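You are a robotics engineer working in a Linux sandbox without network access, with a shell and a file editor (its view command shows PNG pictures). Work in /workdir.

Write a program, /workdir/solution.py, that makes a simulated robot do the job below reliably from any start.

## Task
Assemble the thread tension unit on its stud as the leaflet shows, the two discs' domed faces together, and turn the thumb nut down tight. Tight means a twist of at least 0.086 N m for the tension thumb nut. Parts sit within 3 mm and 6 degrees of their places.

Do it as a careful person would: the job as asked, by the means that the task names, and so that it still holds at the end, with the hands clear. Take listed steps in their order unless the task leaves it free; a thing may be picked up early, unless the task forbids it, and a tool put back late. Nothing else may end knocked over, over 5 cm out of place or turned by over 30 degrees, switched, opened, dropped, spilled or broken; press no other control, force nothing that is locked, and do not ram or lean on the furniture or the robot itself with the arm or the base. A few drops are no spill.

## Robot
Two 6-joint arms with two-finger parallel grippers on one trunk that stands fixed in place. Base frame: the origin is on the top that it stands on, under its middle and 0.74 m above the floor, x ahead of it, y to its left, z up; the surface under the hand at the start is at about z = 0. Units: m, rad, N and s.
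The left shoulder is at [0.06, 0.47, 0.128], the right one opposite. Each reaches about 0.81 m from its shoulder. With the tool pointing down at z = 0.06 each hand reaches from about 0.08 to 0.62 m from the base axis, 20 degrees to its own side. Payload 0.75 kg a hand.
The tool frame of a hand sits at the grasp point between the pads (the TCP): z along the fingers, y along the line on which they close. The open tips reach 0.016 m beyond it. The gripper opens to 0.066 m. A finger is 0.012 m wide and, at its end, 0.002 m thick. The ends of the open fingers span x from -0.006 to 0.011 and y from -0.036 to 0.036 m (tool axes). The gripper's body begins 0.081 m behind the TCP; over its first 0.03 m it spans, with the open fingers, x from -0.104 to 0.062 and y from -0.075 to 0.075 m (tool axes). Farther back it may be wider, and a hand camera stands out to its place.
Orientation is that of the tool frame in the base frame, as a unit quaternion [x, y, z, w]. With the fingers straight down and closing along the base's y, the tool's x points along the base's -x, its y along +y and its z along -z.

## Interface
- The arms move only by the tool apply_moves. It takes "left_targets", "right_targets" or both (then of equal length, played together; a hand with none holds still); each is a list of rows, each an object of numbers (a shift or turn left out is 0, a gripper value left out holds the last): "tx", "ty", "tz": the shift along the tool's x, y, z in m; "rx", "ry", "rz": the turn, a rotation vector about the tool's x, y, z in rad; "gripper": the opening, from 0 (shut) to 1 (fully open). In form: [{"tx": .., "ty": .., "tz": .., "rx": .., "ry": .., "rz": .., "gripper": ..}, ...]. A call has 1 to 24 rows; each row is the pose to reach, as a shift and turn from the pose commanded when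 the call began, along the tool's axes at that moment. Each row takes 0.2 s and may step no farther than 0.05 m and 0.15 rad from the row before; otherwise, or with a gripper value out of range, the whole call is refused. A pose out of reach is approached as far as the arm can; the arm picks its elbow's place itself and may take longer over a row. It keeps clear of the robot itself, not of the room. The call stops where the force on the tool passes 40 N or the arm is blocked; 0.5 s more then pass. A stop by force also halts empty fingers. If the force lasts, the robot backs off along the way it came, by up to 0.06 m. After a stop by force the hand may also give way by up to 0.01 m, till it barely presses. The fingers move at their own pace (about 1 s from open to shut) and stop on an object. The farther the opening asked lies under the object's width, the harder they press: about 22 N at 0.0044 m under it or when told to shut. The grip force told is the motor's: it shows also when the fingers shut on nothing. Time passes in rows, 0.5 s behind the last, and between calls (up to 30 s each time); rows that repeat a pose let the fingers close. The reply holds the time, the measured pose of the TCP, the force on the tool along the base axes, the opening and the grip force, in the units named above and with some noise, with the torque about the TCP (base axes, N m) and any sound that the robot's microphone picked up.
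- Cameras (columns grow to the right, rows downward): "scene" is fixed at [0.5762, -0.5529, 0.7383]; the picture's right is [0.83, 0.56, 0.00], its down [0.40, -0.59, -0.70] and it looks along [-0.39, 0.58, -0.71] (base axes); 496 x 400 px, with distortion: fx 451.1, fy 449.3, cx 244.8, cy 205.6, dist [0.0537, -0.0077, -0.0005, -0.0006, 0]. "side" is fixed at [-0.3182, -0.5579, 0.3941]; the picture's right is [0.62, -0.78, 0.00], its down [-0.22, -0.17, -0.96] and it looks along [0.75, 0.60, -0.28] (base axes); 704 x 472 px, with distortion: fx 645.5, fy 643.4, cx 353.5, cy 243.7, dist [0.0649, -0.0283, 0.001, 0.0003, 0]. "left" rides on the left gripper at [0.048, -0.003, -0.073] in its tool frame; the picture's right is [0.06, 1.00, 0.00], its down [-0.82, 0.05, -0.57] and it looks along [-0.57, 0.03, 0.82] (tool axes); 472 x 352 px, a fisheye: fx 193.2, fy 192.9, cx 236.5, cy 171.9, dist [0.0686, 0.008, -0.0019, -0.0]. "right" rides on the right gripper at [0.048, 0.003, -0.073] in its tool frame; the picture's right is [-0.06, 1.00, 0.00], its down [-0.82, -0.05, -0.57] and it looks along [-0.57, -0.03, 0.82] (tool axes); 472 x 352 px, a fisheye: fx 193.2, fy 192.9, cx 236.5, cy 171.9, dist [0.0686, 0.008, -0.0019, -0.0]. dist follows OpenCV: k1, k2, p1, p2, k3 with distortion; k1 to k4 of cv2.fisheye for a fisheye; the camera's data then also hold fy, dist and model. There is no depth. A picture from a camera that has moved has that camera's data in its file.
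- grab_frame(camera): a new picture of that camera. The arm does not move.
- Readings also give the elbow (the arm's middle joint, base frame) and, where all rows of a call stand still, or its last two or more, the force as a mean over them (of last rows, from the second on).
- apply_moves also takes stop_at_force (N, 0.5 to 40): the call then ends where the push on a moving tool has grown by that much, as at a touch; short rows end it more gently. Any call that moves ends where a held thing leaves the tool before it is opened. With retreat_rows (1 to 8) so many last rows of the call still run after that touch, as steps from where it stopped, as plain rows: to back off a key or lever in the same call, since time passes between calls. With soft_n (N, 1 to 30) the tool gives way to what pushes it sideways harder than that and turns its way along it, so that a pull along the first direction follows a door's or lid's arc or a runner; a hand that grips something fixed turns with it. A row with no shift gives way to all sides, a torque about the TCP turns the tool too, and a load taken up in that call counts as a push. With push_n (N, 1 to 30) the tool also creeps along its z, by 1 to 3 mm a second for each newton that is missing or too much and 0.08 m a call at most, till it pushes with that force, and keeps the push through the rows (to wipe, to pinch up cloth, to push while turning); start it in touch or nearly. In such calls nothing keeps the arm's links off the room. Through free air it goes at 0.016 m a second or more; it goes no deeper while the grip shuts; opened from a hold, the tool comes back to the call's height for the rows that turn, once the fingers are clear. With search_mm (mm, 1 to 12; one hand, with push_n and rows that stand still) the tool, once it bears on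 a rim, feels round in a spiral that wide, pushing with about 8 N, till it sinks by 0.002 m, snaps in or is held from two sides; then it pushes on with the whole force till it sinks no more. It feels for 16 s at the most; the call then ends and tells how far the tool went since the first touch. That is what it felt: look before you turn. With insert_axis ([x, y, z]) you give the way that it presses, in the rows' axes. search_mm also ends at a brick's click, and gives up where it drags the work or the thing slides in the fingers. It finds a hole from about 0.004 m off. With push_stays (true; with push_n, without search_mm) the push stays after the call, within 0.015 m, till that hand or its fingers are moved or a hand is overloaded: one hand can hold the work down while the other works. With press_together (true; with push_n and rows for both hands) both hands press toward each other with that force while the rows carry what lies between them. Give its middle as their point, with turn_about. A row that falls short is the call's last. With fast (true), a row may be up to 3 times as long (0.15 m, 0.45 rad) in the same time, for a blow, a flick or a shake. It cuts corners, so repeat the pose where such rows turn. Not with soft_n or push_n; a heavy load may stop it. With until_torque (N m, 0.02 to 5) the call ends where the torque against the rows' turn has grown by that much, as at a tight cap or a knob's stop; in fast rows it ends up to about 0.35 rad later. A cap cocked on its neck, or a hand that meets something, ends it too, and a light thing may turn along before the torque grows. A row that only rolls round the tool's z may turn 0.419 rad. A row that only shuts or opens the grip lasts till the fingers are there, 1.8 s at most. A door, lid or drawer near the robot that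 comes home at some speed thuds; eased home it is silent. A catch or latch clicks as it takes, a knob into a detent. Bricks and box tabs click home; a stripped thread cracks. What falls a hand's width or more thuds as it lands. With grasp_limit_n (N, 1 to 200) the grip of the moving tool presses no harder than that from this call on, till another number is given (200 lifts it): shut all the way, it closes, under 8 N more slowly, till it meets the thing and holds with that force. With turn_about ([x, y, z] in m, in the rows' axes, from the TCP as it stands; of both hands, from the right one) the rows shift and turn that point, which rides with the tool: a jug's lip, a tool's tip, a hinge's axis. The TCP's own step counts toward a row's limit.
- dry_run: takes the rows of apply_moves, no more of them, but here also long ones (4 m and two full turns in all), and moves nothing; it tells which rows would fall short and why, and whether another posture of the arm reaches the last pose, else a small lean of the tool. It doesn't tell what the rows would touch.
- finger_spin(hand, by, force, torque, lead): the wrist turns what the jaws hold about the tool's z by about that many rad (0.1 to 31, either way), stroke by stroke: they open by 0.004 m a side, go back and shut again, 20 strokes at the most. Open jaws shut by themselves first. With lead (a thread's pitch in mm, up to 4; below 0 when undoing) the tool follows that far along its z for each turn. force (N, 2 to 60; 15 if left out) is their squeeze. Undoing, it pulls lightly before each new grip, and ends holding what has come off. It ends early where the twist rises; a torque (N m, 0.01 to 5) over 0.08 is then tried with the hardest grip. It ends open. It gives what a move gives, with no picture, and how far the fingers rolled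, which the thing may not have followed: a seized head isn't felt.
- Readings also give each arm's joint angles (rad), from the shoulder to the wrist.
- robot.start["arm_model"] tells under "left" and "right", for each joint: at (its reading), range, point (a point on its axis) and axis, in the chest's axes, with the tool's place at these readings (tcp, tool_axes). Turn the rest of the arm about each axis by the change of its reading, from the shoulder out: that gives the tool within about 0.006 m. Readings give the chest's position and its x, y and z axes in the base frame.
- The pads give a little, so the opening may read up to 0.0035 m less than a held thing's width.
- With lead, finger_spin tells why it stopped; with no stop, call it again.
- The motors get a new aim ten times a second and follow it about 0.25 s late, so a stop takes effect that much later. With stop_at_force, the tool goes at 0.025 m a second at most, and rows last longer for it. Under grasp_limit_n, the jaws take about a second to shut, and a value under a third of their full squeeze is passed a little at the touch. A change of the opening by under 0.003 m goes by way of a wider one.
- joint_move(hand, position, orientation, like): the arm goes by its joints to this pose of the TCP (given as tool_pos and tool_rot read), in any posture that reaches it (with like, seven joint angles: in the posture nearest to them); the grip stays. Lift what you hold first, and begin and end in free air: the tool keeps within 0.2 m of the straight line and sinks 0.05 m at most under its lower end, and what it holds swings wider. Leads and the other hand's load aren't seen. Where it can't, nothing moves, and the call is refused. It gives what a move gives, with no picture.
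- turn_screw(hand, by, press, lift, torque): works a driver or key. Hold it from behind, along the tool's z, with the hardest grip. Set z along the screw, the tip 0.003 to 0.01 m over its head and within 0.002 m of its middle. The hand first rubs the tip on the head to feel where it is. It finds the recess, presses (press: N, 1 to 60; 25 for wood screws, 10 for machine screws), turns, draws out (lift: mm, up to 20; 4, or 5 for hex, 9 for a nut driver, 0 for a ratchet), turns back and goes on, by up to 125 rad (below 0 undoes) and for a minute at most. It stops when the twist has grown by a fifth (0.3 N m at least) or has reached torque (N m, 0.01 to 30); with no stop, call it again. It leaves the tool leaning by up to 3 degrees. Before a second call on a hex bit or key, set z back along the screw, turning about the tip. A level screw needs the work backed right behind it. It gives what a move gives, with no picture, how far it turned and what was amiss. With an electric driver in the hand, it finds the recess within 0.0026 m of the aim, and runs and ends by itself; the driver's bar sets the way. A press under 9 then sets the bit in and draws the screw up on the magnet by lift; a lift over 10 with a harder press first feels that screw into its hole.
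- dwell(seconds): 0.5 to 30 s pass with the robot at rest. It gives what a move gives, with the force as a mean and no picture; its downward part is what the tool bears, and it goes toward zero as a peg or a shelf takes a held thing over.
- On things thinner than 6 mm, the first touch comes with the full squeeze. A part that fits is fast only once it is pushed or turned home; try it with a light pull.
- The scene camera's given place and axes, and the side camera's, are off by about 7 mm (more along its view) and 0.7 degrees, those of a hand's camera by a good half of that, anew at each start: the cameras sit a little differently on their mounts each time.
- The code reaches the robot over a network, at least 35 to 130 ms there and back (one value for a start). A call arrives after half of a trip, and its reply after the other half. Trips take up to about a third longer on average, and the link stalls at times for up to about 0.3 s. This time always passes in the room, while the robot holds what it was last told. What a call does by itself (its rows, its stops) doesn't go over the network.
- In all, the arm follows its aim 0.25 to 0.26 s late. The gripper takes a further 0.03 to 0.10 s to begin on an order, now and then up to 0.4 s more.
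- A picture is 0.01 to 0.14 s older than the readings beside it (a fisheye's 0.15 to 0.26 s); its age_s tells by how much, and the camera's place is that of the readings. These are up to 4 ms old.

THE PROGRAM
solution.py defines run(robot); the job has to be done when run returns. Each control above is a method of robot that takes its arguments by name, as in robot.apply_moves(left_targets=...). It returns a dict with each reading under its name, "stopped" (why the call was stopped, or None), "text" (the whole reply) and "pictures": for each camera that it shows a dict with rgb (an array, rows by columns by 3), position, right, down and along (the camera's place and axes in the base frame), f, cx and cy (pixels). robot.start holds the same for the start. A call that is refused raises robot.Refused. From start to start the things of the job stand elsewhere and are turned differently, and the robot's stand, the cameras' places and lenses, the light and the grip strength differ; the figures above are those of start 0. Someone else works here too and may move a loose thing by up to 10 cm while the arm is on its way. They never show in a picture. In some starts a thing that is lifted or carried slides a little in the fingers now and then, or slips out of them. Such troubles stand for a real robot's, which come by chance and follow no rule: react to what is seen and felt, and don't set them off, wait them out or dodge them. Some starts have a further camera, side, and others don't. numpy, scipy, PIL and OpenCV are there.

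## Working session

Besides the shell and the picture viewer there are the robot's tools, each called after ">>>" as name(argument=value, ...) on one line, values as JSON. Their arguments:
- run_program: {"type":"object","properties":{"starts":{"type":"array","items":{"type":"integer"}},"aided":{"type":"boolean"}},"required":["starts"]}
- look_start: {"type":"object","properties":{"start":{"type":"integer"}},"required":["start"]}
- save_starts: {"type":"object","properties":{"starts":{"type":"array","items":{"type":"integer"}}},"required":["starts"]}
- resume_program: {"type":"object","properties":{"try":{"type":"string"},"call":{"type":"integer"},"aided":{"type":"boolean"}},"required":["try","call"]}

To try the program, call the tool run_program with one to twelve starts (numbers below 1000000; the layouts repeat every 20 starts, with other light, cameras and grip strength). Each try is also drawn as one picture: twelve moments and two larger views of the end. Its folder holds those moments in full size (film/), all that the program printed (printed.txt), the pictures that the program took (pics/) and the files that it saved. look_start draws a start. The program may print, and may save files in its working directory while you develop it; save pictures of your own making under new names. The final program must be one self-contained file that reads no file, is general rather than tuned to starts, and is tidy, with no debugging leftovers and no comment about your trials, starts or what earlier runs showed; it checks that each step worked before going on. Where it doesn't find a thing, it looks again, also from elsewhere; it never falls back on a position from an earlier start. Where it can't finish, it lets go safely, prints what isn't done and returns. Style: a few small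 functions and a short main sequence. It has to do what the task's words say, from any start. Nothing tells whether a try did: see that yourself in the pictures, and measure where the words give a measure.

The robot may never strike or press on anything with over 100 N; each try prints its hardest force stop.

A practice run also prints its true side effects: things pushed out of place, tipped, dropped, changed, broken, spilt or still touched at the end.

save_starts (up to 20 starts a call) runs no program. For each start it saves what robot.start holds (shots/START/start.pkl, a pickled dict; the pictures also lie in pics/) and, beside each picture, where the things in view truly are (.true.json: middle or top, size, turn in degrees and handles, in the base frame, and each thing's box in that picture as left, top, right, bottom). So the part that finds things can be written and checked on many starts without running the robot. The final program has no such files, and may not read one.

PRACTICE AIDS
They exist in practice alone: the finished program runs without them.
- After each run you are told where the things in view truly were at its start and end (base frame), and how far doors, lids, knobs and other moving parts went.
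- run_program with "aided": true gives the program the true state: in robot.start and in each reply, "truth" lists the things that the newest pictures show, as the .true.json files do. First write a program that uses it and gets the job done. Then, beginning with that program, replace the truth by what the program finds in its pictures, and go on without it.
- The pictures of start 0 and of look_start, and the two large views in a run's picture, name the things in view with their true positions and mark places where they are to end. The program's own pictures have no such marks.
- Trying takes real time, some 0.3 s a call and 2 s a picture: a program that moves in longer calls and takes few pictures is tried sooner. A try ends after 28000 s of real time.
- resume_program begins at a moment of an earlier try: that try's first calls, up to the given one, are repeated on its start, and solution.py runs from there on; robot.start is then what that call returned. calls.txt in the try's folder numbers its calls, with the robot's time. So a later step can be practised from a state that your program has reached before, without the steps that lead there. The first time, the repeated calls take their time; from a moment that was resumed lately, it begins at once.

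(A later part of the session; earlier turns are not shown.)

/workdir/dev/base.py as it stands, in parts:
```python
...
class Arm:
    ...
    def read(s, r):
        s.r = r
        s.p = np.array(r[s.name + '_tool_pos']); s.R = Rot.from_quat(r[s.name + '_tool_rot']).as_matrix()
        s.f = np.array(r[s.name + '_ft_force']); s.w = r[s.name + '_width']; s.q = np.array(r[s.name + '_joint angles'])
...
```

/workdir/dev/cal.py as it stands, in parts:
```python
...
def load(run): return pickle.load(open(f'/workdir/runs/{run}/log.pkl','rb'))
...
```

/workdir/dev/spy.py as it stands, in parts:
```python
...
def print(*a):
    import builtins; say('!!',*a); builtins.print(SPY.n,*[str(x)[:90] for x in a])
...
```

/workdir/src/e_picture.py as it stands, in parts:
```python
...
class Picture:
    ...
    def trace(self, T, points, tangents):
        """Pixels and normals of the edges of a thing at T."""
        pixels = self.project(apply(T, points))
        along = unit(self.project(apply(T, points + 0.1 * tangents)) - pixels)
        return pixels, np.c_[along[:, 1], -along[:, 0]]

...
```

>>> run_program(starts=[209,216,219,205,206,218,200,202,208,213], aided=true)

```text
start 209: the program ran to its end; ended at 1585 s after 775 calls; force stops 0; side effects: none; picture: runs/026_start209/film.png
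truly, at the start (base frame, m): tension stud block middle [0.355, 0.02, 0.064], turned -136.0 degrees; spring barrel middle [0.23, 0.072, 0.021], turned -4.0 degrees; check spring middle [0.274, 0.205, 0.025], turned 0.0 degrees; thread guard middle [0.21, 0.195, 0.019], turned 93.0 degrees; tension disc middle [0.355, 0.14, 0.023], turned -90.0 degrees; tension disc middle [0.355, 0.22, 0.023], turned -90.0 degrees; release washer middle [0.265, -0.145, 0.023], turned -90.0 degrees; beehive spring middle [0.393, -0.085, 0.019], turned -118.0 degrees; stop washer middle [0.265, -0.3, 0.023], turned -90.0 degrees; numbered dial middle [0.355, -0.16, 0.018], turned -90.0 degrees; tension thumb nut middle [0.438, -0.177, 0.019], turned -141.0 degrees; tension unit board middle [0.35, -0.01, 0.014], turned -90.0 degrees; tension unit leaflet middle [0.605, -0.01, 0.133], turned -90.0 degrees; blue shorts middle [0.296, -0.545, 0.031]; grey mending basket middle [0.31, -0.544, 0.03], turned -90.0 degrees
truly, at the end (base frame, m): tension stud block middle [0.355, 0.02, 0.064], turned -137.0 degrees; spring barrel middle [0.356, 0.021, 0.052], turned -81.0 degrees; check spring middle [0.349, 0.014, 0.057], turned -136.0 degrees; thread guard middle [0.35, 0.015, 0.067], turned -135.0 degrees; tension disc middle [0.355, 0.021, 0.065], turned -178.0 degrees; tension disc middle [0.355, 0.021, 0.069], turned -178.0 degrees; release washer middle [0.355, 0.021, 0.073], turned -111.0 degrees; beehive spring middle [0.355, 0.02, 0.082], turned -105.0 degrees; stop washer middle [0.355, 0.02, 0.091], turned -87.0 degrees; numbered dial middle [0.355, 0.02, 0.099], turned -87.0 degrees; tension thumb nut middle [0.355, 0.02, 0.112], turned 91.0 degrees; red t-shirt middle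 [0.315, 0.525, 0.036]; blue shorts middle [0.296, -0.545, 0.031]; cream mending basket middle [0.31, 0.524, 0.03], turned -90.0 degrees; grey mending basket middle [0.31, -0.544, 0.03], turned -90.0 degrees; folded red t-shirt middle [0.065, 0.7, 0.031], turned -89.0 degrees
773 The tension unit is assembled and the thumb nut is tight.

start 216: the program ran to its end; ended at 1588 s after 721 calls; force stops 0; side effects: none; picture: runs/026_start216/film.png
truly, at the start (base frame, m): tension stud block middle [0.199, -0.023, 0.064], turned 175.0 degrees; spring barrel middle [0.363, 0.028, 0.021], turned -52.0 degrees; check spring middle [0.274, 0.205, 0.025], turned 0.0 degrees; thread guard middle [0.223, 0.258, 0.019], turned 111.0 degrees; tension disc middle [0.355, 0.14, 0.023], turned -90.0 degrees; tension disc middle [0.355, 0.22, 0.023], turned -90.0 degrees; release washer middle [0.265, -0.145, 0.023], turned -90.0 degrees; beehive spring middle [0.206, 0.078, 0.019], turned -113.0 degrees; stop washer middle [0.265, -0.3, 0.023], turned -90.0 degrees; numbered dial middle [0.355, -0.16, 0.018], turned -90.0 degrees; tension thumb nut middle [0.454, 0.08, 0.019], turned 39.0 degrees; tension unit board middle [0.35, -0.01, 0.014], turned -90.0 degrees; tension unit leaflet middle [0.608, -0.02, 0.133], turned -89.0 degrees; blue shorts middle [0.296, -0.545, 0.031]; grey mending basket middle [0.31, -0.544, 0.03], turned -90.0 degrees
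truly, at the end (base frame, m): tension stud block middle [0.199, -0.023, 0.064], turned 173.0 degrees; spring barrel middle [0.199, -0.022, 0.052], turned 4.0 degrees; check spring middle [0.189, -0.022, 0.057], turned 175.0 degrees; thread guard middle [0.192, -0.022, 0.067], turned 175.0 degrees; tension disc middle [0.199, -0.022, 0.065], turned -58.0 degrees; tension disc middle [0.199, -0.022, 0.069], turned -43.0 degrees; release washer middle [0.199, -0.023, 0.073], turned -155.0 degrees; beehive spring middle [0.199, -0.023, 0.082], turned -89.0 degrees; stop washer middle [0.199, -0.023, 0.091], turned -138.0 degrees; numbered dial middle [0.199, -0.023, 0.099], turned -138.0 degrees; tension thumb nut middle [0.199, -0.023, 0.112], turned 24.0 degrees; blue shorts middle [0.296, -0.545, 0.031]; cream mending basket middle [0.31, 0.524, 0.03], turned -90.0 degrees; grey mending basket middle [0.31, -0.544, 0.03], turned -90.0 degrees; folded blue shorts middle [0.07, -0.722, 0.023], turned -90.0 degrees; folded blue shorts middle [0.056, -0.731, 0.007], turned -91.0 degrees
719 The tension unit is assembled and the thumb nut is tight.

start 219: the program ran to its end; ended at 1549 s after 714 calls; force stops 0; side effects: none; picture: runs/026_start219/film.png
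truly, at the start (base frame, m): tension stud block middle [0.246, 0.059, 0.064], turned 130.0 degrees; spring barrel middle [0.449, -0.081, 0.021], turned 16.0 degrees; check spring middle [0.274, 0.205, 0.025], turned 0.0 degrees; thread guard middle [0.255, 0.16, 0.019], turned -162.0 degrees; tension disc middle [0.355, 0.14, 0.023], turned -90.0 degrees; tension disc middle [0.355, 0.22, 0.023], turned -90.0 degrees; release washer middle [0.265, -0.145, 0.023], turned -90.0 degrees; beehive spring middle [0.348, -0.108, 0.019], turned 156.0 degrees; stop washer middle [0.265, -0.3, 0.023], turned -90.0 degrees; numbered dial middle [0.355, -0.16, 0.018], turned -90.0 degrees; tension thumb nut middle [0.306, -0.324, 0.019], turned -177.0 degrees; tension unit board middle [0.35, -0.01, 0.014], turned -90.0 degrees; tension unit leaflet middle [0.612, -0.027, 0.133], turned -91.0 degrees; blue shorts middle [0.296, -0.545, 0.031]; grey mending basket middle [0.31, -0.544, 0.03], turned -90.0 degrees
truly, at the end (base frame, m): tension stud block middle [0.242, 0.06, 0.064], turned 126.0 degrees; spring barrel middle [0.241, 0.06, 0.052], turned -78.0 degrees; check spring middle [0.236, 0.067, 0.057], turned 127.0 degrees; thread guard middle [0.238, 0.066, 0.067], turned 126.0 degrees; tension disc middle [0.242, 0.06, 0.065], turned -105.0 degrees; tension disc middle [0.242, 0.06, 0.069], turned -105.0 degrees; release washer middle [0.242, 0.06, 0.073], turned -3.0 degrees; beehive spring middle [0.242, 0.061, 0.082], turned -129.0 degrees; stop washer middle [0.242, 0.06, 0.091], turned -23.0 degrees; numbered dial middle [0.242, 0.06, 0.099], turned 175.0 degrees; tension thumb nut middle [0.242, 0.06, 0.112], turned 69.0 degrees; red t-shirt middle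 [0.315, 0.526, 0.036]; blue shorts middle [0.296, -0.545, 0.031]; cream mending basket middle [0.31, 0.524, 0.03], turned -90.0 degrees; grey mending basket middle [0.31, -0.544, 0.03], turned -90.0 degrees; folded blue shorts middle [0.07, -0.722, 0.023], turned -90.0 degrees
712 The tension unit is assembled and the thumb nut is tight.

start 205: the program crashed; ended at 1452 s after 672 calls; force stops 0; side effects: tn nut is still touched; picture: runs/026_start205/film.png
truly, at the start (base frame, m): tension stud block middle [0.449, 0.012, 0.064], turned -94.0 degrees; spring barrel middle [0.213, 0.188, 0.021], turned -152.0 degrees; check spring middle [0.274, 0.205, 0.025], turned 0.0 degrees; thread guard middle [0.2, 0.322, 0.019], turned -61.0 degrees; tension disc middle [0.355, 0.14, 0.023], turned -90.0 degrees; tension disc middle [0.355, 0.22, 0.023], turned -90.0 degrees; release washer middle [0.265, -0.145, 0.023], turned -90.0 degrees; beehive spring middle [0.165, 0.063, 0.007], turned 130.0 degrees; stop washer middle [0.265, -0.3, 0.023], turned -90.0 degrees; numbered dial middle [0.355, -0.16, 0.018], turned -90.0 degrees; tension thumb nut middle [0.436, -0.142, 0.019], turned -86.0 degrees; tension unit board middle [0.35, -0.01, 0.014], turned -90.0 degrees; tension unit leaflet middle [0.609, 0.077, 0.133], turned -90.0 degrees
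truly, at the end (base frame, m): tension stud block middle [0.423, 0.047, 0.064], turned -101.0 degrees; spring barrel middle [0.423, 0.047, 0.052], turned 168.0 degrees; check spring middle [0.421, 0.038, 0.057], turned -101.0 degrees; thread guard middle [0.422, 0.04, 0.067], turned -101.0 degrees; tension disc middle [0.424, 0.047, 0.065], turned -140.0 degrees; tension disc middle [0.424, 0.047, 0.069], turned -138.0 degrees; release washer middle [0.423, 0.047, 0.073], turned -79.0 degrees; beehive spring middle [0.423, 0.047, 0.082], turned 137.0 degrees; stop washer middle [0.424, 0.046, 0.091], turned 119.0 degrees; numbered dial middle [0.423, 0.047, 0.099], turned -71.0 degrees; tension thumb nut middle [0.423, 0.047, 0.114], turned -151.0 degrees; tension unit board middle [0.35, -0.01, 0.014], turned -90.0 degrees; tension unit leaflet middle [0.609, 0.077, 0.133], turned -90.0 degrees; blue shorts middle [0.296, -0.545, 0.031]; grey mending basket middle [0.31, -0.544, 0.03], turned -90.0 degrees; folded blue shorts middle [0.07, -0.722, 0.023], turned -90.0 degrees
Traceback (most recent call last):
  File "solution.py", line 1699, in run
    try: run0(SPY)
         ~~~~^^^^^
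  File "solution.py", line 1572, in run
    job.persist(job.advance, todo[0])
    ~~~~~~~~~~~^^^^^^^^^^^^^^^^^^^^^^
  File "solution.py", line 1605, in g
    r=f(self,*a,**k)
  File "solution.py", line 1461, in persist
    if step(*arguments):
       ~~~~^^^^^^^^^^^^
  File "solution.py", line 1438, in advance
    return self.tighten(part)
           ~~~~~~~~~~~~^^^^^^
  File "solution.py", line 1553, in tighten
    resists = self.stroke(arm, height)
  File "solution.py", line 1605, in g
    r=f(self,*a,**k)
  File "solution.py", line 1521, in stroke
    stopped = arm.roll(until_torque=0.05)["stopped"]
              ~~~~~~~~^^^^^^^^^^^^^^^^^^^
  File "solution.py", line 278, in roll
    q, turns = self.inverse(self.aim), 0.14 * np.arange(23)
               ~~~~~~~~~~~~^^^^^^^^^^
  File "solution.py", line 150, in inverse
    wrist = T[:3, 3] - hand * T[:3, 2] - self.shoulder
            ~^^^^^^^
TypeError: 'NoneType' object is not subscriptable

start 206: the program crashed; ended at 1561 s after 739 calls; force stops 0; side effects: tn nut is still touched; picture: runs/026_start206/film.png
truly, at the start (base frame, m): tension stud block middle [0.424, -0.005, 0.064], turned -92.0 degrees; spring barrel middle [0.169, -0.157, 0.01], turned -160.0 degrees; check spring middle [0.274, 0.205, 0.025], turned 0.0 degrees; thread guard middle [0.154, 0.086, 0.007], turned 32.0 degrees; tension disc middle [0.355, 0.14, 0.023], turned -90.0 degrees; tension disc middle [0.355, 0.22, 0.023], turned -90.0 degrees; release washer middle [0.265, -0.145, 0.023], turned -90.0 degrees; beehive spring middle [0.266, 0.072, 0.019], turned -137.0 degrees; stop washer middle [0.265, -0.3, 0.023], turned -90.0 degrees; numbered dial middle [0.355, -0.16, 0.018], turned -90.0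 degrees; tension thumb nut middle [0.248, -0.058, 0.019], turned -171.0 degrees; tension unit board middle [0.35, -0.01, 0.014], turned -90.0 degrees; tension unit leaflet middle [0.617, 0.013, 0.133], turned -88.0 degrees
truly, at the end (base frame, m): tension stud block middle [0.407, 0.035, 0.064], turned -97.0 degrees; spring barrel middle [0.407, 0.036, 0.052], turned 164.0 degrees; check spring middle [0.406, 0.027, 0.057], turned -97.0 degrees; thread guard middle [0.406, 0.028, 0.067], turned -98.0 degrees; tension disc middle [0.407, 0.036, 0.065], turned -130.0 degrees; tension disc middle [0.408, 0.036, 0.069], turned -139.0 degrees; release washer middle [0.407, 0.035, 0.073], turned -69.0 degrees; beehive spring middle [0.407, 0.036, 0.082], turned -178.0 degrees; stop washer middle [0.407, 0.036, 0.091], turned 93.0 degrees; numbered dial middle [0.407, 0.036, 0.099], turned -98.0 degrees; tension thumb nut middle [0.407, 0.035, 0.114], turned 117.0 degrees; tension unit board middle [0.35, -0.01, 0.014], turned -90.0 degrees; tension unit leaflet middle [0.617, 0.013, 0.133], turned -88.0 degrees; blue shorts middle [0.296, -0.545, 0.031]; grey mending basket middle [0.31, -0.544, 0.03], turned -90.0 degrees; folded blue shorts middle [0.07, -0.722, 0.023], turned -90.0 degrees
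Traceback (most recent call last):
  File "solution.py", line 1699, in run
    try: run0(SPY)
         ~~~~^^^^^
  File "solution.py", line 1572, in run
    job.persist(job.advance, todo[0])
    ~~~~~~~~~~~^^^^^^^^^^^^^^^^^^^^^^
  File "solution.py", line 1605, in g
    r=f(self,*a,**k)
  File "solution.py", line 1461, in persist
    if step(*arguments):
       ~~~~^^^^^^^^^^^^
  File "solution.py", line 1438, in advance
    return self.tighten(part)
           ~~~~~~~~~~~~^^^^^^
  File "solution.py", line 1553, in tighten
    resists = self.stroke(arm, height)
  File "solution.py", line 1605, in g
    r=f(self,*a,**k)
  File "solution.py", line 1521, in stroke
    stopped = arm.roll(until_torque=0.05)["stopped"]
              ~~~~~~~~^^^^^^^^^^^^^^^^^^^
  File "solution.py", line 278, in roll
    q, turns = self.inverse(self.aim), 0.14 * np.arange(23)
               ~~~~~~~~~~~~^^^^^^^^^^
  File "solution.py", line 150, in inverse
    wrist = T[:3, 3] - hand * T[:3, 2] - self.shoulder
            ~^^^^^^^
TypeError: 'NoneType' object is not subscriptable

start 218: the program ran to its end; ended at 1597 s after 757 calls; force stops 0; side effects: none; picture: runs/026_start218/film.png
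truly, at the start (base frame, m): tension stud block middle [0.175, -0.2, 0.061], turned -102.0 degrees; spring barrel middle [0.383, 0.08, 0.021], turned -138.0 degrees; check spring middle [0.274, 0.205, 0.025], turned 0.0 degrees; thread guard middle [0.108, 0.178, 0.007], turned 117.0 degrees; tension disc middle [0.355, 0.14, 0.023], turned -90.0 degrees; tension disc middle [0.355, 0.22, 0.023], turned -90.0 degrees; release washer middle [0.265, -0.145, 0.023], turned -90.0 degrees; beehive spring middle [0.179, 0.06, 0.007], turned 66.0 degrees; stop washer middle [0.265, -0.3, 0.023], turned -90.0 degrees; numbered dial middle [0.355, -0.16, 0.018], turned -90.0 degrees; tension thumb nut middle [0.221, -0.043, 0.019], turned 42.0 degrees; tension unit board middle [0.35, -0.01, 0.014], turned -90.0 degrees; blue shorts middle [0.296, -0.545, 0.031]; grey mending basket middle [0.31, -0.544, 0.03], turned -90.0 degrees; tension unit leaflet middle [0.611, 0.006, 0.133], turned -90.0 degrees
truly, at the end (base frame, m): tension stud block middle [0.172, -0.199, 0.06], turned -100.0 degrees; spring barrel middle [0.174, -0.199, 0.048], turned -179.0 degrees; check spring middle [0.171, -0.208, 0.053], turned -102.0 degrees; thread guard middle [0.169, -0.207, 0.063], turned -101.0 degrees; tension disc middle [0.171, -0.199, 0.062], turned 46.0 degrees; tension disc middle [0.17, -0.199, 0.065], turned 50.0 degrees; release washer middle [0.169, -0.199, 0.069], turned -68.0 degrees; beehive spring middle [0.168, -0.199, 0.078], turned 135.0 degrees; stop washer middle [0.166, -0.199, 0.087], turned -50.0 degrees; numbered dial middle [0.165, -0.199, 0.095], turned -52.0 degrees; tension thumb nut middle [0.163, -0.199, 0.107], turned 25.0 degrees; red t-shirt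 middle [0.315, 0.525, 0.036]; blue shorts middle [0.296, -0.545, 0.031]; cream mending basket middle [0.31, 0.524, 0.03], turned -90.0 degrees; grey mending basket middle [0.31, -0.544, 0.03], turned -90.0 degrees; folded red t-shirt middle [0.065, 0.7, 0.031], turned -89.0 degrees
754 The tension unit is assembled and the thumb nut is tight.

start 200: the program ran to its end; ended at 8613 s after 1922 calls; force stops 0; side effects: none; picture: runs/026_start200/film.png
truly, at the start (base frame, m): tension stud block middle [0.342, -0.021, 0.064], turned 45.0 degrees; spring barrel middle [0.359, 0.31, 0.021], turned -114.0 degrees; check spring middle [0.274, 0.205, 0.025], turned 0.0 degrees; thread guard middle [0.288, 0.117, 0.019], turned 15.0 degrees; tension disc middle [0.355, 0.14, 0.023], turned -90.0 degrees; tension disc middle [0.355, 0.22, 0.023], turned -90.0 degrees; release washer middle [0.265, -0.145, 0.023], turned -90.0 degrees; beehive spring middle [0.376, -0.243, 0.019], turned -127.0 degrees; stop washer middle [0.265, -0.3, 0.023], turned -90.0 degrees; numbered dial middle [0.355, -0.16, 0.018], turned -90.0 degrees; tension thumb nut middle [0.315, -0.209, 0.019], turned 16.0 degrees; tension unit board middle [0.35, -0.01, 0.014], turned -90.0 degrees; tension unit leaflet middle [0.615, 0.02, 0.133], turned -92.0 degrees; blue shorts middle [0.296, -0.545, 0.031]; grey mending basket middle [0.31, -0.544, 0.03], turned -90.0 degrees
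truly, at the end (base frame, m): tension stud block middle [0.342, -0.021, 0.064], turned 45.0 degrees; spring barrel middle [0.342, -0.02, 0.052], turned 142.0 degrees; check spring middle [0.257, 0.013, 0.016], turned -173.0 degrees; thread guard middle [0.288, 0.117, 0.019], turned 15.0 degrees; tension disc middle [0.355, 0.14, 0.023], turned -90.0 degrees; tension disc middle [0.355, 0.22, 0.023], turned -90.0 degrees; release washer middle [0.265, -0.145, 0.023], turned -90.0 degrees; beehive spring middle [0.376, -0.243, 0.019], turned -127.0 degrees; stop washer middle [0.265, -0.3, 0.023], turned -90.0 degrees; numbered dial middle [0.355, -0.16, 0.018], turned -90.0 degrees; tension thumb nut middle [0.315, -0.209, 0.019], turned 16.0 degrees; red t-shirt middle [0.315, 0.526, 0.036]; blue shorts middle [0.296, -0.545, 0.031]; cream mending basket middle [0.31, 0.524, 0.03], turned -90.0 degrees; grey mending basket middle [0.31, -0.544, 0.03], turned -90.0 degrees; folded red t-shirt middle [0.065, 0.7, 0.031], turned -89.0 degrees
145 Trying again: the check spring has slipped out of the fingers.
479 Trying again: the check spring is not on the stud.
717 Trying again: the check spring is not on the stud.
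957 Trying again: the check spring is not on the stud.
1195 Trying again: the check spring is not on the stud.
1443 Trying again: the check spring is not on the stud.
1670 Trying again: the check spring is not on the stud.
1919 Giving up, as the check spring is not on the stud. Not done: check spring, thread guard, l

start 202: the program ran to its end; ended at 8792 s after 2275 calls; force stops 0; side effects: none; picture: runs/026_start202/film.png
truly, at the start (base frame, m): tension stud block middle [0.268, 0.015, 0.064], turned -79.0 degrees; spring barrel middle [0.42, 0.147, 0.021], turned -115.0 degrees; check spring middle [0.274, 0.205, 0.025], turned 0.0 degrees; thread guard middle [0.237, 0.355, 0.019], turned -164.0 degrees; tension disc middle [0.355, 0.14, 0.023], turned -90.0 degrees; tension disc middle [0.355, 0.22, 0.023], turned -90.0 degrees; release washer middle [0.265, -0.145, 0.023], turned -90.0 degrees; beehive spring middle [0.356, -0.118, 0.019], turned -92.0 degrees; stop washer middle [0.265, -0.3, 0.023], turned -90.0 degrees; numbered dial middle [0.355, -0.16, 0.018], turned -90.0 degrees; tension thumb nut middle [0.396, -0.008, 0.019], turned 76.0 degrees; tension unit board middle [0.35, -0.01, 0.014], turned -90.0 degrees; tension unit leaflet middle [0.616, 0.001, 0.133], turned -90.0 degrees; red t-shirt middle [0.315, 0.525, 0.036]
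truly, at the end (base frame, m): tension stud block middle [0.268, 0.015, 0.064], turned -79.0 degrees; spring barrel middle [0.268, 0.015, 0.052], turned -152.0 degrees; check spring middle [0.27, 0.005, 0.057], turned -79.0 degrees; thread guard middle [0.269, 0.008, 0.067], turned -80.0 degrees; tension disc middle [0.268, 0.016, 0.065], turned -118.0 degrees; tension disc middle [0.268, 0.015, 0.069], turned 34.0 degrees; release washer middle [0.268, 0.015, 0.073], turned -47.0 degrees; beehive spring middle [0.264, 0.014, 0.116], turned -88.0 degrees; stop washer middle [0.265, -0.3, 0.023], turned -90.0 degrees; numbered dial middle [0.355, -0.16, 0.018], turned -90.0 degrees; tension thumb nut middle [0.396, -0.008, 0.019], turned 76.0 degrees; red t-shirt middle [0.315, 0.525, 0.036]; blue shorts middle [0.296, -0.545, 0.031]; cream mending basket middle [0.31, 0.524, 0.03], turned -90.0 degrees; grey mending basket middle [0.31, -0.544, 0.03], turned -90.0 degrees; folded blue shorts middle [0.07, -0.722, 0.023], turned -90.0 degrees
62 Trying again: the block is not in sight.
146 Trying again: the spring barrel has slipped out of the fingers.
370 Trying again: the thread guard has slipped out of the fingers.
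665 Trying again: the upper disc has slipped out of the fingers.
825 Trying again: the beehive spring has slipped out of the fingers.
832 Trying again: the beehive spring is not on the stud.
1081 Trying again: the beehive spring is not on the stud.
1320 Trying again: the beehive spring is not on the stud.
1558 Trying again: the beehive spring is not on the stud.
1796 Trying again: the beehive spring is not on the stud.
2034 Trying again: the beehive spring is not on the stud.
2272 Giving up, as the beehive spring is not on the stud. Not done: beehive spring, stop washer

start 208: the program crashed; ended at 6225 s after 3004 calls; force stops 0; side effects: tn nut is still touched; picture: runs/026_start208/film.png
truly, at the start (base frame, m): tension stud block middle [0.231, 0.036, 0.064], turned 38.0 degrees; spring barrel middle [0.364, 0.091, 0.021], turned -168.0 degrees; check spring middle [0.274, 0.205, 0.025], turned 0.0 degrees; thread guard middle [0.268, 0.314, 0.019], turned -15.0 degrees; tension disc middle [0.355, 0.14, 0.023], turned -90.0 degrees; tension disc middle [0.355, 0.22, 0.023], turned -90.0 degrees; release washer middle [0.265, -0.145, 0.023], turned -90.0 degrees; beehive spring middle [0.335, -0.041, 0.019], turned 123.0 degrees; stop washer middle [0.265, -0.3, 0.023], turned -90.0 degrees; numbered dial middle [0.355, -0.16, 0.018], turned -90.0 degrees; tension thumb nut middle [0.452, -0.03, 0.019], turned -99.0 degrees; tension unit board middle [0.35, -0.01, 0.014], turned -90.0 degrees; tension unit leaflet middle [0.615, 0.03, 0.133], turned -89.0 degrees; blue shorts middle [0.296, -0.545, 0.031]; grey mending basket middle [0.31, -0.544, 0.03], turned -90.0 degrees
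truly, at the end (base frame, m): tension stud block middle [0.234, 0.037, 0.064], turned 37.0 degrees; spring barrel middle [0.234, 0.037, 0.052], turned 95.0 degrees; check spring middle [0.242, 0.042, 0.057], turned 34.0 degrees; thread guard middle [0.24, 0.041, 0.067], turned 34.0 degrees; tension disc middle [0.234, 0.036, 0.065], turned 29.0 degrees; tension disc middle [0.234, 0.036, 0.069], turned 65.0 degrees; release washer middle [0.234, 0.037, 0.073], turned 46.0 degrees; beehive spring middle [0.234, 0.036, 0.082], turned 91.0 degrees; numbered dial middle [0.234, 0.037, 0.099], turned -176.0 degrees; tension thumb nut middle [0.234, 0.037, 0.112], turned -142.0 degrees; tension unit board middle [0.351, -0.01, 0.014], turned -90.0 degrees; blue shorts middle [0.296, -0.545, 0.031]; grey mending basket middle [0.31, -0.544, 0.03], turned -90.0 degrees; tension unit leaflet middle [0.615, 0.03, 0.133], turned -89.0 degrees; folded blue shorts middle [0.07, -0.722, 0.023], turned -90.0 degrees; folded blue shorts middle [0.056, -0.731, 0.007], turned -91.0 degrees
269 Trying again: the thread guard has slipped out of the fingers.
406 Trying again: the lower disc has slipped out of the fingers.
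412 Trying again: the lower disc is not on the stud.
546 Trying again: the upper disc has slipped out of the fingers.
768 Trying again: the numbered dial has slipped out of the fingers.
871 Trying again: the thumb nut has slipped out of the fingers.
1272 Trying again: the thumb nut does not come tight.
1607 Trying again: the thumb nut does not come tight.
1926 Trying again: the thumb nut does not come tight.
2249 Trying again: the thumb nut does not come tight.
2581 Trying again: the thumb nut does not come tight.
2905 Trying again: the thumb nut does not come tight.
Traceback (most recent call last):
  File "solution.py", line 1699, in run
    try: run0(SPY)
         ~~~~^^^^^
  File "solution.py", line 1572, in run
    job.persist(job.advance, todo[0])
    ~~~~~~~~~~~^^^^^^^^^^^^^^^^^^^^^^
  File "solution.py", line 1605, in g
    r=f(self,*a,**k)
  File "solution.py", line 1461, in persist
    if step(*arguments):
       ~~~~^^^^^^^^^^^^
  File "solution.py", line 1438, in advance
    return self.tighten(part)
           ~~~~~~~~~~~~^^^^^^
  File "solution.py", line 1553, in tighten
    resists = self.stroke(arm, height)
  File "solution.py", line 1605, in g
    r=f(self,*a,**k)
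  File "solution.py", line 1521, in stroke
    stopped = arm.roll(until_torque=0.05)["stopped"]
              ~~~~~~~~^^^^^^^^^^^^^^^^^^^
  File "solution.py", line 278, in roll
    q, turns = self.inverse(self.aim), 0.14 * np.arange(23)
               ~~~~~~~~~~~~^^^^^^^^^^
  File "solution.py", line 150, in inverse
    wrist = T[:3, 3] - hand * T[:3, 2] - self.shoulder
            ~^^^^^^^
TypeError: 'NoneType' object is not subscriptable

start 213: the program ran to its end; ended at 8248 s after 1927 calls; force stops 0; side effects: none; picture: runs/026_start213/film.png
truly, at the start (base frame, m): tension stud block middle [0.341, -0.048, 0.064], turned 100.0 degrees; spring barrel middle [0.196, -0.106, 0.021], turned 30.0 degrees; check spring middle [0.274, 0.205, 0.025], turned 0.0 degrees; thread guard middle [0.13, 0.166, 0.007], turned -36.0 degrees; tension disc middle [0.355, 0.14, 0.023], turned -90.0 degrees; tension disc middle [0.355, 0.22, 0.023], turned -90.0 degrees; release washer middle [0.265, -0.145, 0.023], turned -90.0 degrees; beehive spring middle [0.222, -0.212, 0.019], turned 111.0 degrees; stop washer middle [0.265, -0.3, 0.023], turned -90.0 degrees; numbered dial middle [0.355, -0.16, 0.018], turned -90.0 degrees; tension thumb nut middle [0.256, -0.004, 0.019], turned 50.0 degrees; tension unit board middle [0.35, -0.01, 0.014], turned -90.0 degrees; tension unit leaflet middle [0.605, -0.01, 0.133], turned -90.0 degrees; blue shorts middle [0.296, -0.545, 0.031]; grey mending basket middle [0.31, -0.544, 0.03], turned -90.0 degrees; red t-shirt middle [0.315, 0.525, 0.036]
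truly, at the end (base frame, m): tension stud block middle [0.341, -0.048, 0.064], turned 100.0 degrees; spring barrel middle [0.341, -0.048, 0.052], turned 69.0 degrees; check spring middle [0.275, 0.076, 0.016], turned 45.0 degrees; thread guard middle [0.155, 0.257, 0.007], turned -10.0 degrees; tension disc middle [0.355, 0.14, 0.023], turned -90.0 degrees; tension disc middle [0.355, 0.22, 0.023], turned -90.0 degrees; release washer middle [0.265, -0.145, 0.023], turned -90.0 degrees; beehive spring middle [0.222, -0.212, 0.019], turned 111.0 degrees; stop washer middle [0.265, -0.3, 0.023], turned -90.0 degrees; numbered dial middle [0.355, -0.16, 0.018], turned -90.0 degrees; tension thumb nut middle [0.256, -0.004, 0.019], turned 50.0 degrees; blue shorts middle [0.296, -0.545, 0.031]; cream mending basket middle [0.31, 0.524, 0.03], turned -90.0 degrees; grey mending basket middle [0.31, -0.544, 0.03], turned -90.0 degrees; folded blue shorts middle [0.07, -0.722, 0.023], turned -90.0 degrees; folded blue shorts middle [0.056, -0.731, 0.007], turned -91.0 degrees
83 Trying again: the spring barrel has slipped out of the fingers.
206 Trying again: the check spring has slipped out of the fingers.
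531 Trying again: the check spring is not on the stud.
765 Trying again: the check spring is not on the stud.
997 Trying again: the check spring is not on the stud.
1229 Trying again: the check spring is not on the stud.
1461 Trying again: the check spring is not on the stud.
1692 Trying again: the check spring is not on the stud.
1924 Giving up, as the check spring is not on the stud. Not done: check spring, thread guard, l
```

```bash
cd /workdir; cat > dev/nut.sh <<'E'
#!/bin/bash
sed -n '/== thumb nut/,$p' runs/$1/trace.txt | grep -E "nut z|stop|twist|!!|miss" | sed -E 's/ +#[0-9]+ nut z / /; s/Trel\[[-0-9]+,[-0-9]+,/T/; s/\] t[0-9]+//; s/T\[([-0-9]+,[-0-9]+),[0-9]+\]/B\1/; s/ t[0-9]+$//; s/^ *[0-9]+ +//' | head -${2:-60} | tr '\n' ';'; echo
E
chmod +x dev/nut.sh; for s in 205 206 208 209 216 218 219; do echo == $s; dev/nut.sh 026_start$s 70; done
```

```text
== 205
miss right [0,0,-8] rise<let_go q [0.9,1.1,0.3,0.1,1.4,-0.3];99.1 s71 T100 y-70 B423,47 y-101;98.7 s72 T98 y120 B423,47 y-101;stop;98.2 s72 T98 y-9 B423,47 y-101;stop;97.8 s67 T98 y-170 B423,47 y-101;97.6 s69 T98 y29 B423,47 y-101;stop;97.4 s72 T98 y-80 B423,47 y-101;stop;97.0 s66 T96 y-157 B423,47 y-101;96.7 s70 T96 y29 B423,47 y-101;96.5 s70 T96 y-151 B423,47 y-101;
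== 206
100.1 s66 T99 y167 B407,35 y-97;stop;99.3 s73 T98 y18 B407,35 y-97;98.7 s68 T98 y-152 B407,35 y-97;98.1 s70 T97 y27 B407,35 y-97;97.8 s67 T97 y-154 B407,35 y-97;96.9 s71 T96 y30 B407,35 y-97;96.7 s66 T96 y-149 B407,35 y-97;stop;96.1 s72 T96 y120 B407,35 y-97;twist 0.048;96.3 s69 T95 y103 B407,35 y-97;95.9 s73 T95 y-64 B407,35 y-97;95.2 s68 T95 y117 B407,35 y-97;
== 208
!! Trying again: the thumb nut has slipped out of the fingers.;91.7 s68 T106 y74 B231,36 y38;91.0 s63 T106 y-101 B231,36 y38;90.5 s52 T106 y83 B231,36 y38;90.0 s69 T106 y-93 B231,36 y38;stop;90.3 s66 T106 y-137 B231,36 y38;twist 0.008;89.9 s58 T106 y-154 B231,36 y38;90.3 s67 T106 y31 B231,36 y38;91.0 s63 T106 y-145 B231,36 y38;91.0 s65 T106 y33 B231,36 y38;90.3 s61 T106 y-142 B231,36 y38;90.3 s56 T106 y39 B231,36 y38;90.1 s66 T106 y-137 B231,36 y38;90.5 s69 T106 y35 B231,36 y38;90.6 s66 T106 y-141 B231,36 y38;90.7 s69 T106 y43 B231,36 y38;90.4 s60 T106 y-127 B231,36 y38;stop;91.4 s63 T106 y-151 B231,36 y38;twist 0.009;91.8 s69 T106 y-168 B231,36 y38;90.9 s64 T106 y11 B231,36 y38;90.7 s63 T106 y-166 B231,36 y38;91.1 s61 T106 y15 B231,36 y38;91.1 s64 T106 y-160 B231,36 y38;91.3 s63 T106 y27 B231,36 y38;91.1 s67 T106 y-148 B231,36 y38;91.2 s63 T106 y35 B231,36 y38;91.1 s59 T106 y-140 B231,36 y38;91.2 s66 T106 y44 B231,36 y38;91.3 s69 T106 y-128 B232,36 y38;90.9 s62 T106 y56 B232,36 y38;90.9 s64 T106 y-120 B232,36 y38;91.6 s64 T106 y65 B232,36 y38;91.8 s66 T106 y-111 B232,36 y38;92.3 s59 T106 y76 B232,36 y38;stop;91.5 s63 T106 y-97 B232,36 y38;twist 0.0;91.3 s69 T106 y-114 B232,36 y38;91.3 s67 T106 y72 B232,36 y38;91.1 s63 T106 y-103 B232,36 y38;91.6 s66 T106 y80 B232,36 y38;91.1 s63 T106 y-97 B232,36 y38;92.2 s66 T106 y77 B232,36 y38;!! Trying again: the thumb nut does not come tight.;89.4 s70 T106 y-100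 B232,36 y38;stop;89.8 s51 T106 y-129 B232,36 y38;twist 0.036;89.7 s51 T106 y-146 B232,36 y38;89.5 s59 T106 y62 B232,36 y38;89.2 s60 T106 y-114 B232,36 y38;89.5 s61 T106 y92 B232,36 y38;89.3 s59 T106 y-77 B232,36 y38;89.6 s57 T106 y101 B232,36 y38;89.9 s58 T106 y-76 B232,36 y38;stop;90.5 s60 T106 y-109 B232,36 y38;twist -0.02;90.9 s53 T106 y-125 B232,36 y38;90.6 s67 T106 y58 B232,36 y38;90.4 s62 T106 y-121 B232,36 y38;90.1 s64 T106 y62 B232,36 y38;90.0 s66 T106 y-115 B232,36 y38;90.6 s67 T106 y67 B232,36 y38;90.8 s65 T106 y-106 B232,36 y38;90.3 s57 T106 y81 B232,36 y38;
== 209
99.7 s73 T99 y-127 B355,20 y-136;99.8 s75 T99 y60 B355,20 y-136;99.6 s74 T98 y-112 B355,20 y-136;99.3 s78 T98 y77 B355,20 y-136;98.7 s73 T97 y-84 B355,20 y-136;98.4 s74 T97 y98 B355,20 y-136;98.0 s75 T96 y-69 B355,20 y-136;97.2 s72 T96 y114 B355,20 y-136;96.6 s76 T95 y-65 B355,20 y-136;96.1 s72 T95 y119 B355,20 y-136;95.8 s71 T94 y-44 B355,20 y-136;95.2 s82 T94 y139 B355,20 y-136;stop;94.6 s79 T93 y-17 B355,20 y-136;twist 0.046;94.5 s78 T93 y-34 B355,20 y-136;94.4 s75 T93 y158 B355,20 y-136;stop;94.3 s67 T93 y117 B355,20 y-136;twist 0.122;94.1 s77 T93 y101 B355,20 y-136;twist 0.186;93.7 s72 T93 y93 B355,20 y-136;twist 0.152;!! The tension unit is assembled and the thumb nut is tight.;
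== 216
97.7 s85 T99 y47 B199,-23 y175;98.2 s74 T98 y-119 B199,-23 y175;97.7 s86 T98 y61 B199,-23 y175;97.7 s77 T97 y-118 B199,-23 y175;97.4 s83 T97 y63 B199,-23 y175;stop;96.8 s81 T96 y-57 B199,-23 y175;twist 0.065;97.2 s72 T96 y-73 B199,-23 y175;stop;96.5 s79 T96 y109 B199,-23 y175;twist 0.046;96.9 s73 T96 y92 B199,-23 y174;96.4 s81 T96 y-76 B199,-23 y174;95.6 s77 T96 y106 B199,-23 y174;95.1 s85 T94 y-66 B199,-22 y174;94.8 s80 T94 y130 B199,-22 y174;94.2 s79 T94 y-49 B199,-22 y174;stop;94.9 s77 T94 y-174 B199,-22 y174;twist 0.045;94.6 s73 T94 y169 B199,-22 y174;stop;93.5 s84 T94 y45 B199,-22 y174;twist 0.084;93.8 s72 T94 y33 B199,-23 y174;twist 0.137;94.1 s77 T94 y26 B199,-22 y173;twist 0.115;94.0 s74 T94 y25 B199,-22 y173;twist 0.128;!! The tension unit is assembled and the thumb nut is tight.;
== 218
99.9 s73 T98 y52 B173,-199 y-101;100.4 s69 T98 y-124 B173,-199 y-101;99.7 s70 T96 y69 B173,-199 y-101;98.8 s70 T96 y-107 B173,-199 y-101;98.4 s72 T96 y76 B173,-199 y-101;98.1 s71 T96 y-99 B173,-199 y-100;96.9 s79 T94 y87 B173,-199 y-100;96.6 s79 T94 y-86 B173,-199 y-100;95.8 s76 T94 y98 B173,-199 y-100;95.2 s76 T94 y-78 B173,-199 y-100;94.6 s77 T92 y107 B173,-199 y-100;94.3 s70 T92 y-67 B172,-199 y-100;93.7 s77 T92 y117 B172,-199 y-100;93.3 s70 T92 y53 B172,-199 y-100;stop;93.3 s64 T92 y45 B172,-199 y-100;twist 0.171;93.0 s66 T92 y31 B172,-199 y-100;twist 0.153;!! The tension unit is assembled and the thumb nut is tight.;
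== 219
98.9 s69 T99 y103 B246,59 y130;99.3 s72 T98 y-76 B246,59 y130;98.8 s71 T98 y115 B246,59 y130;98.5 s72 T97 y-55 B246,59 y130;98.0 s76 T97 y129 B246,59 y130;stop;97.5 s76 T96 y-17 B246,59 y130;96.9 s71 T96 y169 B246,59 y130;96.4 s73 T95 y-5 B246,59 y130;95.8 s69 T95 y-178 B246,59 y130;95.4 s73 T94 y9 B246,59 y130;94.8 s67 T94 y-162 B246,59 y130;94.5 s71 T93 y34 B246,59 y130;94.0 s71 T93 y-142 B246,59 y130;stop;93.5 s68 T93 y109 B246,59 y130;twist 0.118;93.7 s73 T94 y92 B245,59 y129;twist 0.154;93.8 s79 T93 y79 B242,60 y126;twist 0.217;!! The tension unit is assembled and the thumb nut is tight.;
```

```bash
cd /workdir && tail -n 14 runs/026_start205/trace.txt | cut -c1-120; tail -n 16 runs/026_start205/calls.txt | tr '\n' ';'; echo; tail -n 6 runs/026_start206/trace.txt | cut -c1-120; tail -n 16 runs/026_start206/calls.txt | tr '\n' ';'; echo;  sed -n '/== thumb nut/,$p' runs/026_start208/trace.txt | head -22 | cut -c1-170; python3 - <<'E'
exec(open('/workdir/dev/v4.py').read().split("if __name__")[0])
for s in (205,206):
    log=pickle.load(open(f'runs/026_start{s}/log.pkl','rb'))
    for l in log[-4:]: print(s,l['arm'],l['reading'],l['error'][:6],l['tool'][:3,3])
E
```

```text
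 591   #163 nut z 99.1 s71 Trel[0,0,100] t0 y-70 T[423,47,64] y-101 t0
 598   #164 nut z 98.7 s72 Trel[0,0,98] t0 y120 T[423,47,64] y-101 t0
 606   stop
 607   #165 nut z 98.2 s72 Trel[0,0,98] t0 y-9 T[423,47,64] y-101 t0
 617   stop
 618   #166 nut z 97.8 s67 Trel[0,0,98] t0 y-170 T[423,47,64] y-101 t0
 625   #167 nut z 97.6 s69 Trel[0,0,98] t0 y29 T[423,47,64] y-101 t0
 638   stop
 639   #168 nut z 97.4 s72 Trel[0,0,98] t0 y-80 T[423,47,64] y-101 t0
 646   stop
 647   #169 nut z 97.0 s66 Trel[0,0,96] t0 y-157 T[423,47,64] y-101 t0
 654   #170 nut z 96.7 s70 Trel[0,0,96] t0 y29 T[423,47,64] y-101 t0
 664   #171 nut z 96.5 s70 Trel[0,0,96] t0 y-151 T[423,47,64] y-101 t0
 672 end cpu 209 real 1972
657 1428.2 s apply_moves;658 1429.2 s apply_moves;659 1430.2 s apply_moves;660 1433.1 s apply_moves;661 1438.1 s apply_moves;662 1439.4 s apply_moves;663 1442.4 s apply_moves;664 1442.4 s grab_frame;665 1443.6 s apply_moves;666 1444.6 s apply_moves;667 1445.4 s joint_move;668 1446.3 s apply_moves;669 1447.3 s apply_moves;670 1448.0 s joint_move;671 1449.0 s apply_moves;672 1451.9 s apply_moves;
 702   #172 nut z 96.1 s72 Trel[0,0,96] t0 y120 T[407,35,64] y-97 t0
 712   twist 0.048
 713   #173 nut z 96.3 s69 Trel[0,0,95] t0 y103 T[407,35,64] y-97 t0
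 723   #174 nut z 95.9 s73 Trel[0,0,95] t0 y-64 T[407,35,64] y-97 t0
 732   #175 nut z 95.2 s68 Trel[0,0,95] t0 y117 T[407,35,64] y-97 t0
 739 end cpu 241 real 2145
724 1535.7 s apply_moves;725 1536.7 s apply_moves;726 1537.7 s apply_moves;727 1538.6 s apply_moves;728 1541.8 s apply_moves;729 1547.2 s apply_moves;730 1548.5 s apply_moves;731 1551.5 s apply_moves;732 1551.5 s grab_frame;733 1553.0 s apply_moves;734 1554.0 s apply_moves;735 1554.8 s joint_move;736 1555.8 s apply_moves;737 1556.8 s apply_moves;738 1557.8 s apply_moves;739 1560.9 s apply_moves;
 840 == thumb nut cpu 280 real 2180
 850   #261 exam [446,-34] thumb nut [443,-35,19] t0 T[452,-30,19] y-99 t0 | thumb 47 0.73;
 853   pick right x0 lean 0 turn -15 tool t0 > #264 w23.9
 866    #265 bring  [2.0,-0.0,18.4] sw-0 s80 w23.9 at t0 T[451,-31,47] y-98 t1
 868    TEXT heard: thud
 869   DROPPED at [261,24,170]
 871 !! Trying again: the thumb nut has slipped out of the fingers.
 902 survey: 8 spots; block [223,33,12] y37 t0 T[231,36,64] y38 t0 cpu 288
 911   #283 exam [244,-68] thumb nut [245,-70,15] t0 T[254,-67,19] y72 t180 | thumb 20 0.55; thumb/ 13 0.52;
 913   pick right x0 lean 0 turn 45 tool t0 > #286 w23.6
 921    #287 bring  [3.6,0.0,18.7] sw0 s56 w23.6 at t0 T[253,-67,39] y72 t179
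 923    #288 fit    [6.0,0.2,20.0] sw-18 s63 rel[-4.3,-1.8,139.1] t18 Trel[-2,-2,152] t180
 932    #289 thread [6.0,0.2,20.0] sw-17 s59 rel[-0.3,0.7,106.4] t1 Trel[0,0,108] t163 ~3
 942    #290 sink   [4.1,0.2,21.8] sw-3 s70 rel[1.0,0.6,97.8] t14 Trel[-1,1,100] t165
 950   #292 SEAT 21 0.67 best 20 0.68 [0,0,90] y-0 t3 Trel[1,-1,106] t180 want 93 T[231,36,64] y38 t0
 955   #293 nut z 91.7 s68 Trel[1,-1,106] t180 y74 T[231,36,64] y38 t0
 962   #294 nut z 91.0 s63 Trel[1,1,106] t180 y-101 T[231,36,64] y38 t0
 969   #295 nut z 90.5 s52 Trel[0,0,106] t180 y83 T[231,36,64] y38 t0
 979   #296 nut z 90.0 s69 Trel[1,-1,106] t180 y-93 T[231,36,64] y38 t0
 989   stop
 990   #297 nut z 90.3 s66 Trel[1,-1,106] t180 y-137 T[231,36,64] y38 t0
 999   twist 0.008
205 left [-0.84  0.99  0.43 -0.05  1.68 -1.5 ] [-0.01  0.01 -0.01  0.03  0.01  0.03] [426.36  45.18 136.58]
205 left [-0.83  0.99  0.43 -0.04  1.67 -1.5 ] [-0.01  0.01 -0.01  0.03  0.01  0.03] [430.59  48.53 139.04]
205 left [-0.84  1.02  0.44 -0.07  1.69 -1.49] [-0.01  0.01 -0.01  0.03  0.01  0.03] [420.28  45.02 121.9 ]
205 left [-0.84  1.01  0.43 -0.07  1.7  -1.49] [-0.01  0.01 -0.01  0.03  0.01  0.03] [420.16  45.68 128.01]
206 left [-0.91  0.97  0.47  0.    1.62 -1.5 ] [ 0.01  0.01 -0.01 -0.02  0.05  0.06] [405.15  30.69 136.24]
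206 left [-0.91  0.98  0.5   0.02  1.61 -1.25] [ 0.01  0.01 -0.01 -0.02  0.05  0.06] [406.38  36.62 122.11]
206 left [-0.91  0.96  0.5  -0.01  1.63 -1.5 ] [ 0.01  0.01 -0.01 -0.02  0.05  0.06] [400.89  34.01 135.79]
206 left [-0.91  0.97  0.49 -0.01  1.63 -1.49] [ 0.01  0.01 -0.01 -0.02  0.05  0.06] [401.79  34.05 132.37]
```

```bash
cd /workdir && sed -n '/== check spring/,$p' runs/026_start200/trace.txt | head -42 | cut -c1-150; echo; sed -n '/== check spring/,$p' runs/026_start213/trace.txt | head -36 | cut -c1-150
```

```text
  97 == check spring cpu 45 real 299
 107   #40 exam [266,204] check spring [274,204,25] t0 T[274,205,25] y0 t0 | check 27 0.61; upper -15 0.27;
 110   pick left x0 lean 0 turn -180 tool t0 > #43 w15.8
 120    #44 bring  [3.1,0.1,16.8] sw-0 s67 w14.8 at t1 T[274,205,49] y0 t0
 124   put down [256,22,12] y0 t0
 128   pick right x0 lean 0 turn 150 tool t0 > #47 w14.8
 140    #48 bring  [3.8,0.1,17.6] sw-0 s71 w14.8 at t1 T[265,24,35] y9 t1
 142    TEXT heard: thud
 143   DROPPED at [279,10,170]
 145 !! Trying again: the check spring has slipped out of the fingers.
 176 survey: 12 spots; block [343,-21,12] y45 t0 T[342,-21,64] y45 t0 cpu 74
 186   #66 exam [356,138] lower disc [355,139,23] t0 T[355,140,23] y-90 t0 | lower 44 0.77; upper 40 0.77;
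 196   #69 exam [266,278] | stop / -0 0.40; check/ -1 0.39;
 207   #72 exam [266,-226] | stop / -3 0.36; stop  -7 0.32;
 218   #75 exam [358,218] upper disc [355,220,23] t0 T[355,220,23] y-90 t180 | upper 96 0.95; lower 87 0.95;
 228   #78 exam [284,280] | stop / -2 0.37; check -4 0.37;
 239   #81 exam [356,-160] numbered dial [357,-160,19] t0 T[355,-160,18] y-90 t0 | numbe 53 0.70; lower 30 0.65;
 250   #84 exam [284,114] thread guard [289,116,18] t0 T[288,117,19] y15 t0 | threa 73 0.79; lower 34 0.68;
 260   #87 exam [266,204] | relea/ -0 0.41; relea -5 0.35;
 271   #90 exam [268,-144] release washer [267,-145,23] t0 T[265,-145,23] y-90 t0 | relea 39 0.76; thumb 14 0.50;
 281   #93 exam [266,-300] stop washer [267,-299,23] t0 T[265,-300,23] y-90 t0 | stop  25 0.68; beehi 19 0.66;
 291   #96 exam [318,-210] thumb nut [317,-209,19] t0 T[315,-209,19] y16 t0 | thumb 36 0.66; relea 12 0.51;
 304   #99 exam [355,9] | lower 1 0.16; check 1 0.28;
 316   #102 exam [331,9] | lower/ -2 0.39; upper/ -6 0.30;
 329   #105 exam [313,-9] | upper/ -3 0.34; check/ -6 0.36;
 341   #108 exam [313,-34] | check/ 4 0.54; lower/ -4 0.19;
 352   #111 exam [331,-51] | check 2 0.33; lower/ -3 0.35;
 364   #114 exam [355,-51] | lower 2 0.33; check 1 0.42;
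 376   #117 exam [373,-34] | check 2 0.45; upper -0 0.13;
 387   #120 exam [373,-9] | lower 2 0.24; upper -1 0.12;
 388       miss right [1,-1,-10] rise<park q [0.8,1.1,0.4,0.4,1.8,-1.8]
 420 survey: 12 spots; block [344,-21,12] y45 t0 T[342,-21,64] y45 t0 cpu 688
 430   #137 exam [268,204] | check/ -3 0.40; relea -8 0.33;
 441   #140 exam [266,-224] | stop / -6 0.34; stop  -9 0.29;
 452   #143 exam [266,278] | check -1 0.39; stop / -2 0.39;
 462   #146 exam [286,280] | check/ -4 0.39; check -4 0.36;
 473   #149 exam [376,-242] beehive spring [379,-243,20] t0 T[376,-243,19] y-127 t0 | beehi 25 0.69; stop  20 0.64;
 479   #151 SEAT -7 0.31 best 0 0.42 [-1,0,40] y-42 t15 Trel[-29,78,8] t180 y142 want 41 T[342,-21,64] y45 t0
 479 !! Trying again: the check spring is not on the stud.
 511 survey: 12 spots; block [344,-21,12] y45 t0 T[342,-21,64] y45 t0 cpu 884
 521   #168 exam [266,204] | relea/ 2 0.45; check/ -5 0.35;
 532   #171 exam [266,-224] | stop / -5 0.36; stop  -6 0.33;

 158 == check spring cpu 54 real 391
 170   #61 exam [266,204] check spring [275,202,26] t0 T[274,205,25] y0 t0 | check/ 26 0.60; check 24 0.59;
 173   pick left x0 lean 0 turn 180 tool t0 > #64 w14.2
 185    #65 bring  [3.6,-0.0,16.6] sw0 s62 w14.2 at t1 T[275,205,50] y0 t0
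 189   put down [304,46,12] y-0 t0
 193   pick right x0 lean 0 turn 180 tool t0 > #68 w14.6
 201    #69 bring  [3.7,-0.0,16.2] sw1 s72 w14.6 at t2 T[313,47,35] y0 t1
 203    TEXT heard: thud
 204   DROPPED at [328,-18,170]
 206 !! Trying again: the check spring has slipped out of the fingers.
 237 survey: 11 spots; block [341,-48,12] y100 t0 T[341,-48,64] y100 t0 cpu 114
 247   #87 exam [356,140] lower disc [355,137,24] t0 T[355,140,23] y-90 t0 | lower 45 0.78; upper 41 0.78;
 258   #90 exam [266,-224] | stop / -5 0.35; stop  -9 0.29;
 269   #93 exam [264,280] | stop / -1 0.38; check/ -2 0.38;
 279   #96 exam [356,220] upper disc [354,218,25] t0 T[355,220,23] y-90 t180 | upper 93 0.93; lower 84 0.93;
 289   #99 exam [126,168] | relea/ -15 0.19; upper -19 0.23;
 300   #102 exam [356,-158] numbered dial [356,-159,19] t0 T[355,-160,18] y-90 t0 | numbe 66 0.76; upper 30 0.68;
 311   #105 exam [266,204] | check -6 0.34; relea -7 0.33;
 322   #108 exam [268,-298] stop washer [266,-299,24] t0 T[265,-300,23] y-90 t0 | stop  26 0.68; beehi 15 0.60;
 332   #111 exam [268,-144] release washer [267,-145,23] t0 T[265,-145,23] y-90 t0 | relea 38 0.75; thumb 16 0.51;
 344   #114 exam [324,-21] | upper/ 0 0.41; lower/ -0 0.39;
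 356   #117 exam [310,-41] | upper -5 0.22; upper/ -5 0.33;
 368   #120 exam [314,-65] | upper/ -7 0.29; numbe -9 0.34;
 379   #123 exam [334,-80] | check/ -1 0.50; upper/ -6 0.32;
 391   #126 exam [359,-75] | upper 7 0.34; lower 7 0.35;
 403   #129 exam [373,-55] | check -0 0.41; lower/ -4 0.35;
 404       miss right [0,0,-9] rise<travel q [0.8,0.9,0.6,0.4,1.8,-1.8]
 417   #132 exam [369,-31] | check/ -4 0.34; upper/ -6 0.36;
 430   #135 exam [349,-16] | upper 0 0.00; lower 0 0.00;
 462 survey: 11 spots; block [342,-47,12] y100 t0 T[341,-48,64] y100 t0 cpu 695
 472   #152 exam [266,204] | relea -6 0.34; check/ -7 0.35;
 483   #155 exam [266,-224] | stop  -6 0.34; check -11 0.30;
 494   #158 exam [264,280] | check/ -4 0.36; check -5 0.36;
 504   #161 exam [150,258] thread guard [154,253,9] t0 T[155,257,7] y-10 t0 | threa 53 0.68; lower 30 0.65;
 515   #164 exam [220,-210] beehive spring [224,-211,19] t0 T[222,-212,19] y111 t0 | beehi 21 0.64; stop  14 0.55;
 525   #167 exam [258,-4] thumb nut [257,-3,19] t0 T[256,-4,19] y50 t0 | thumb 31 0.62; relea 13 0.53;
```

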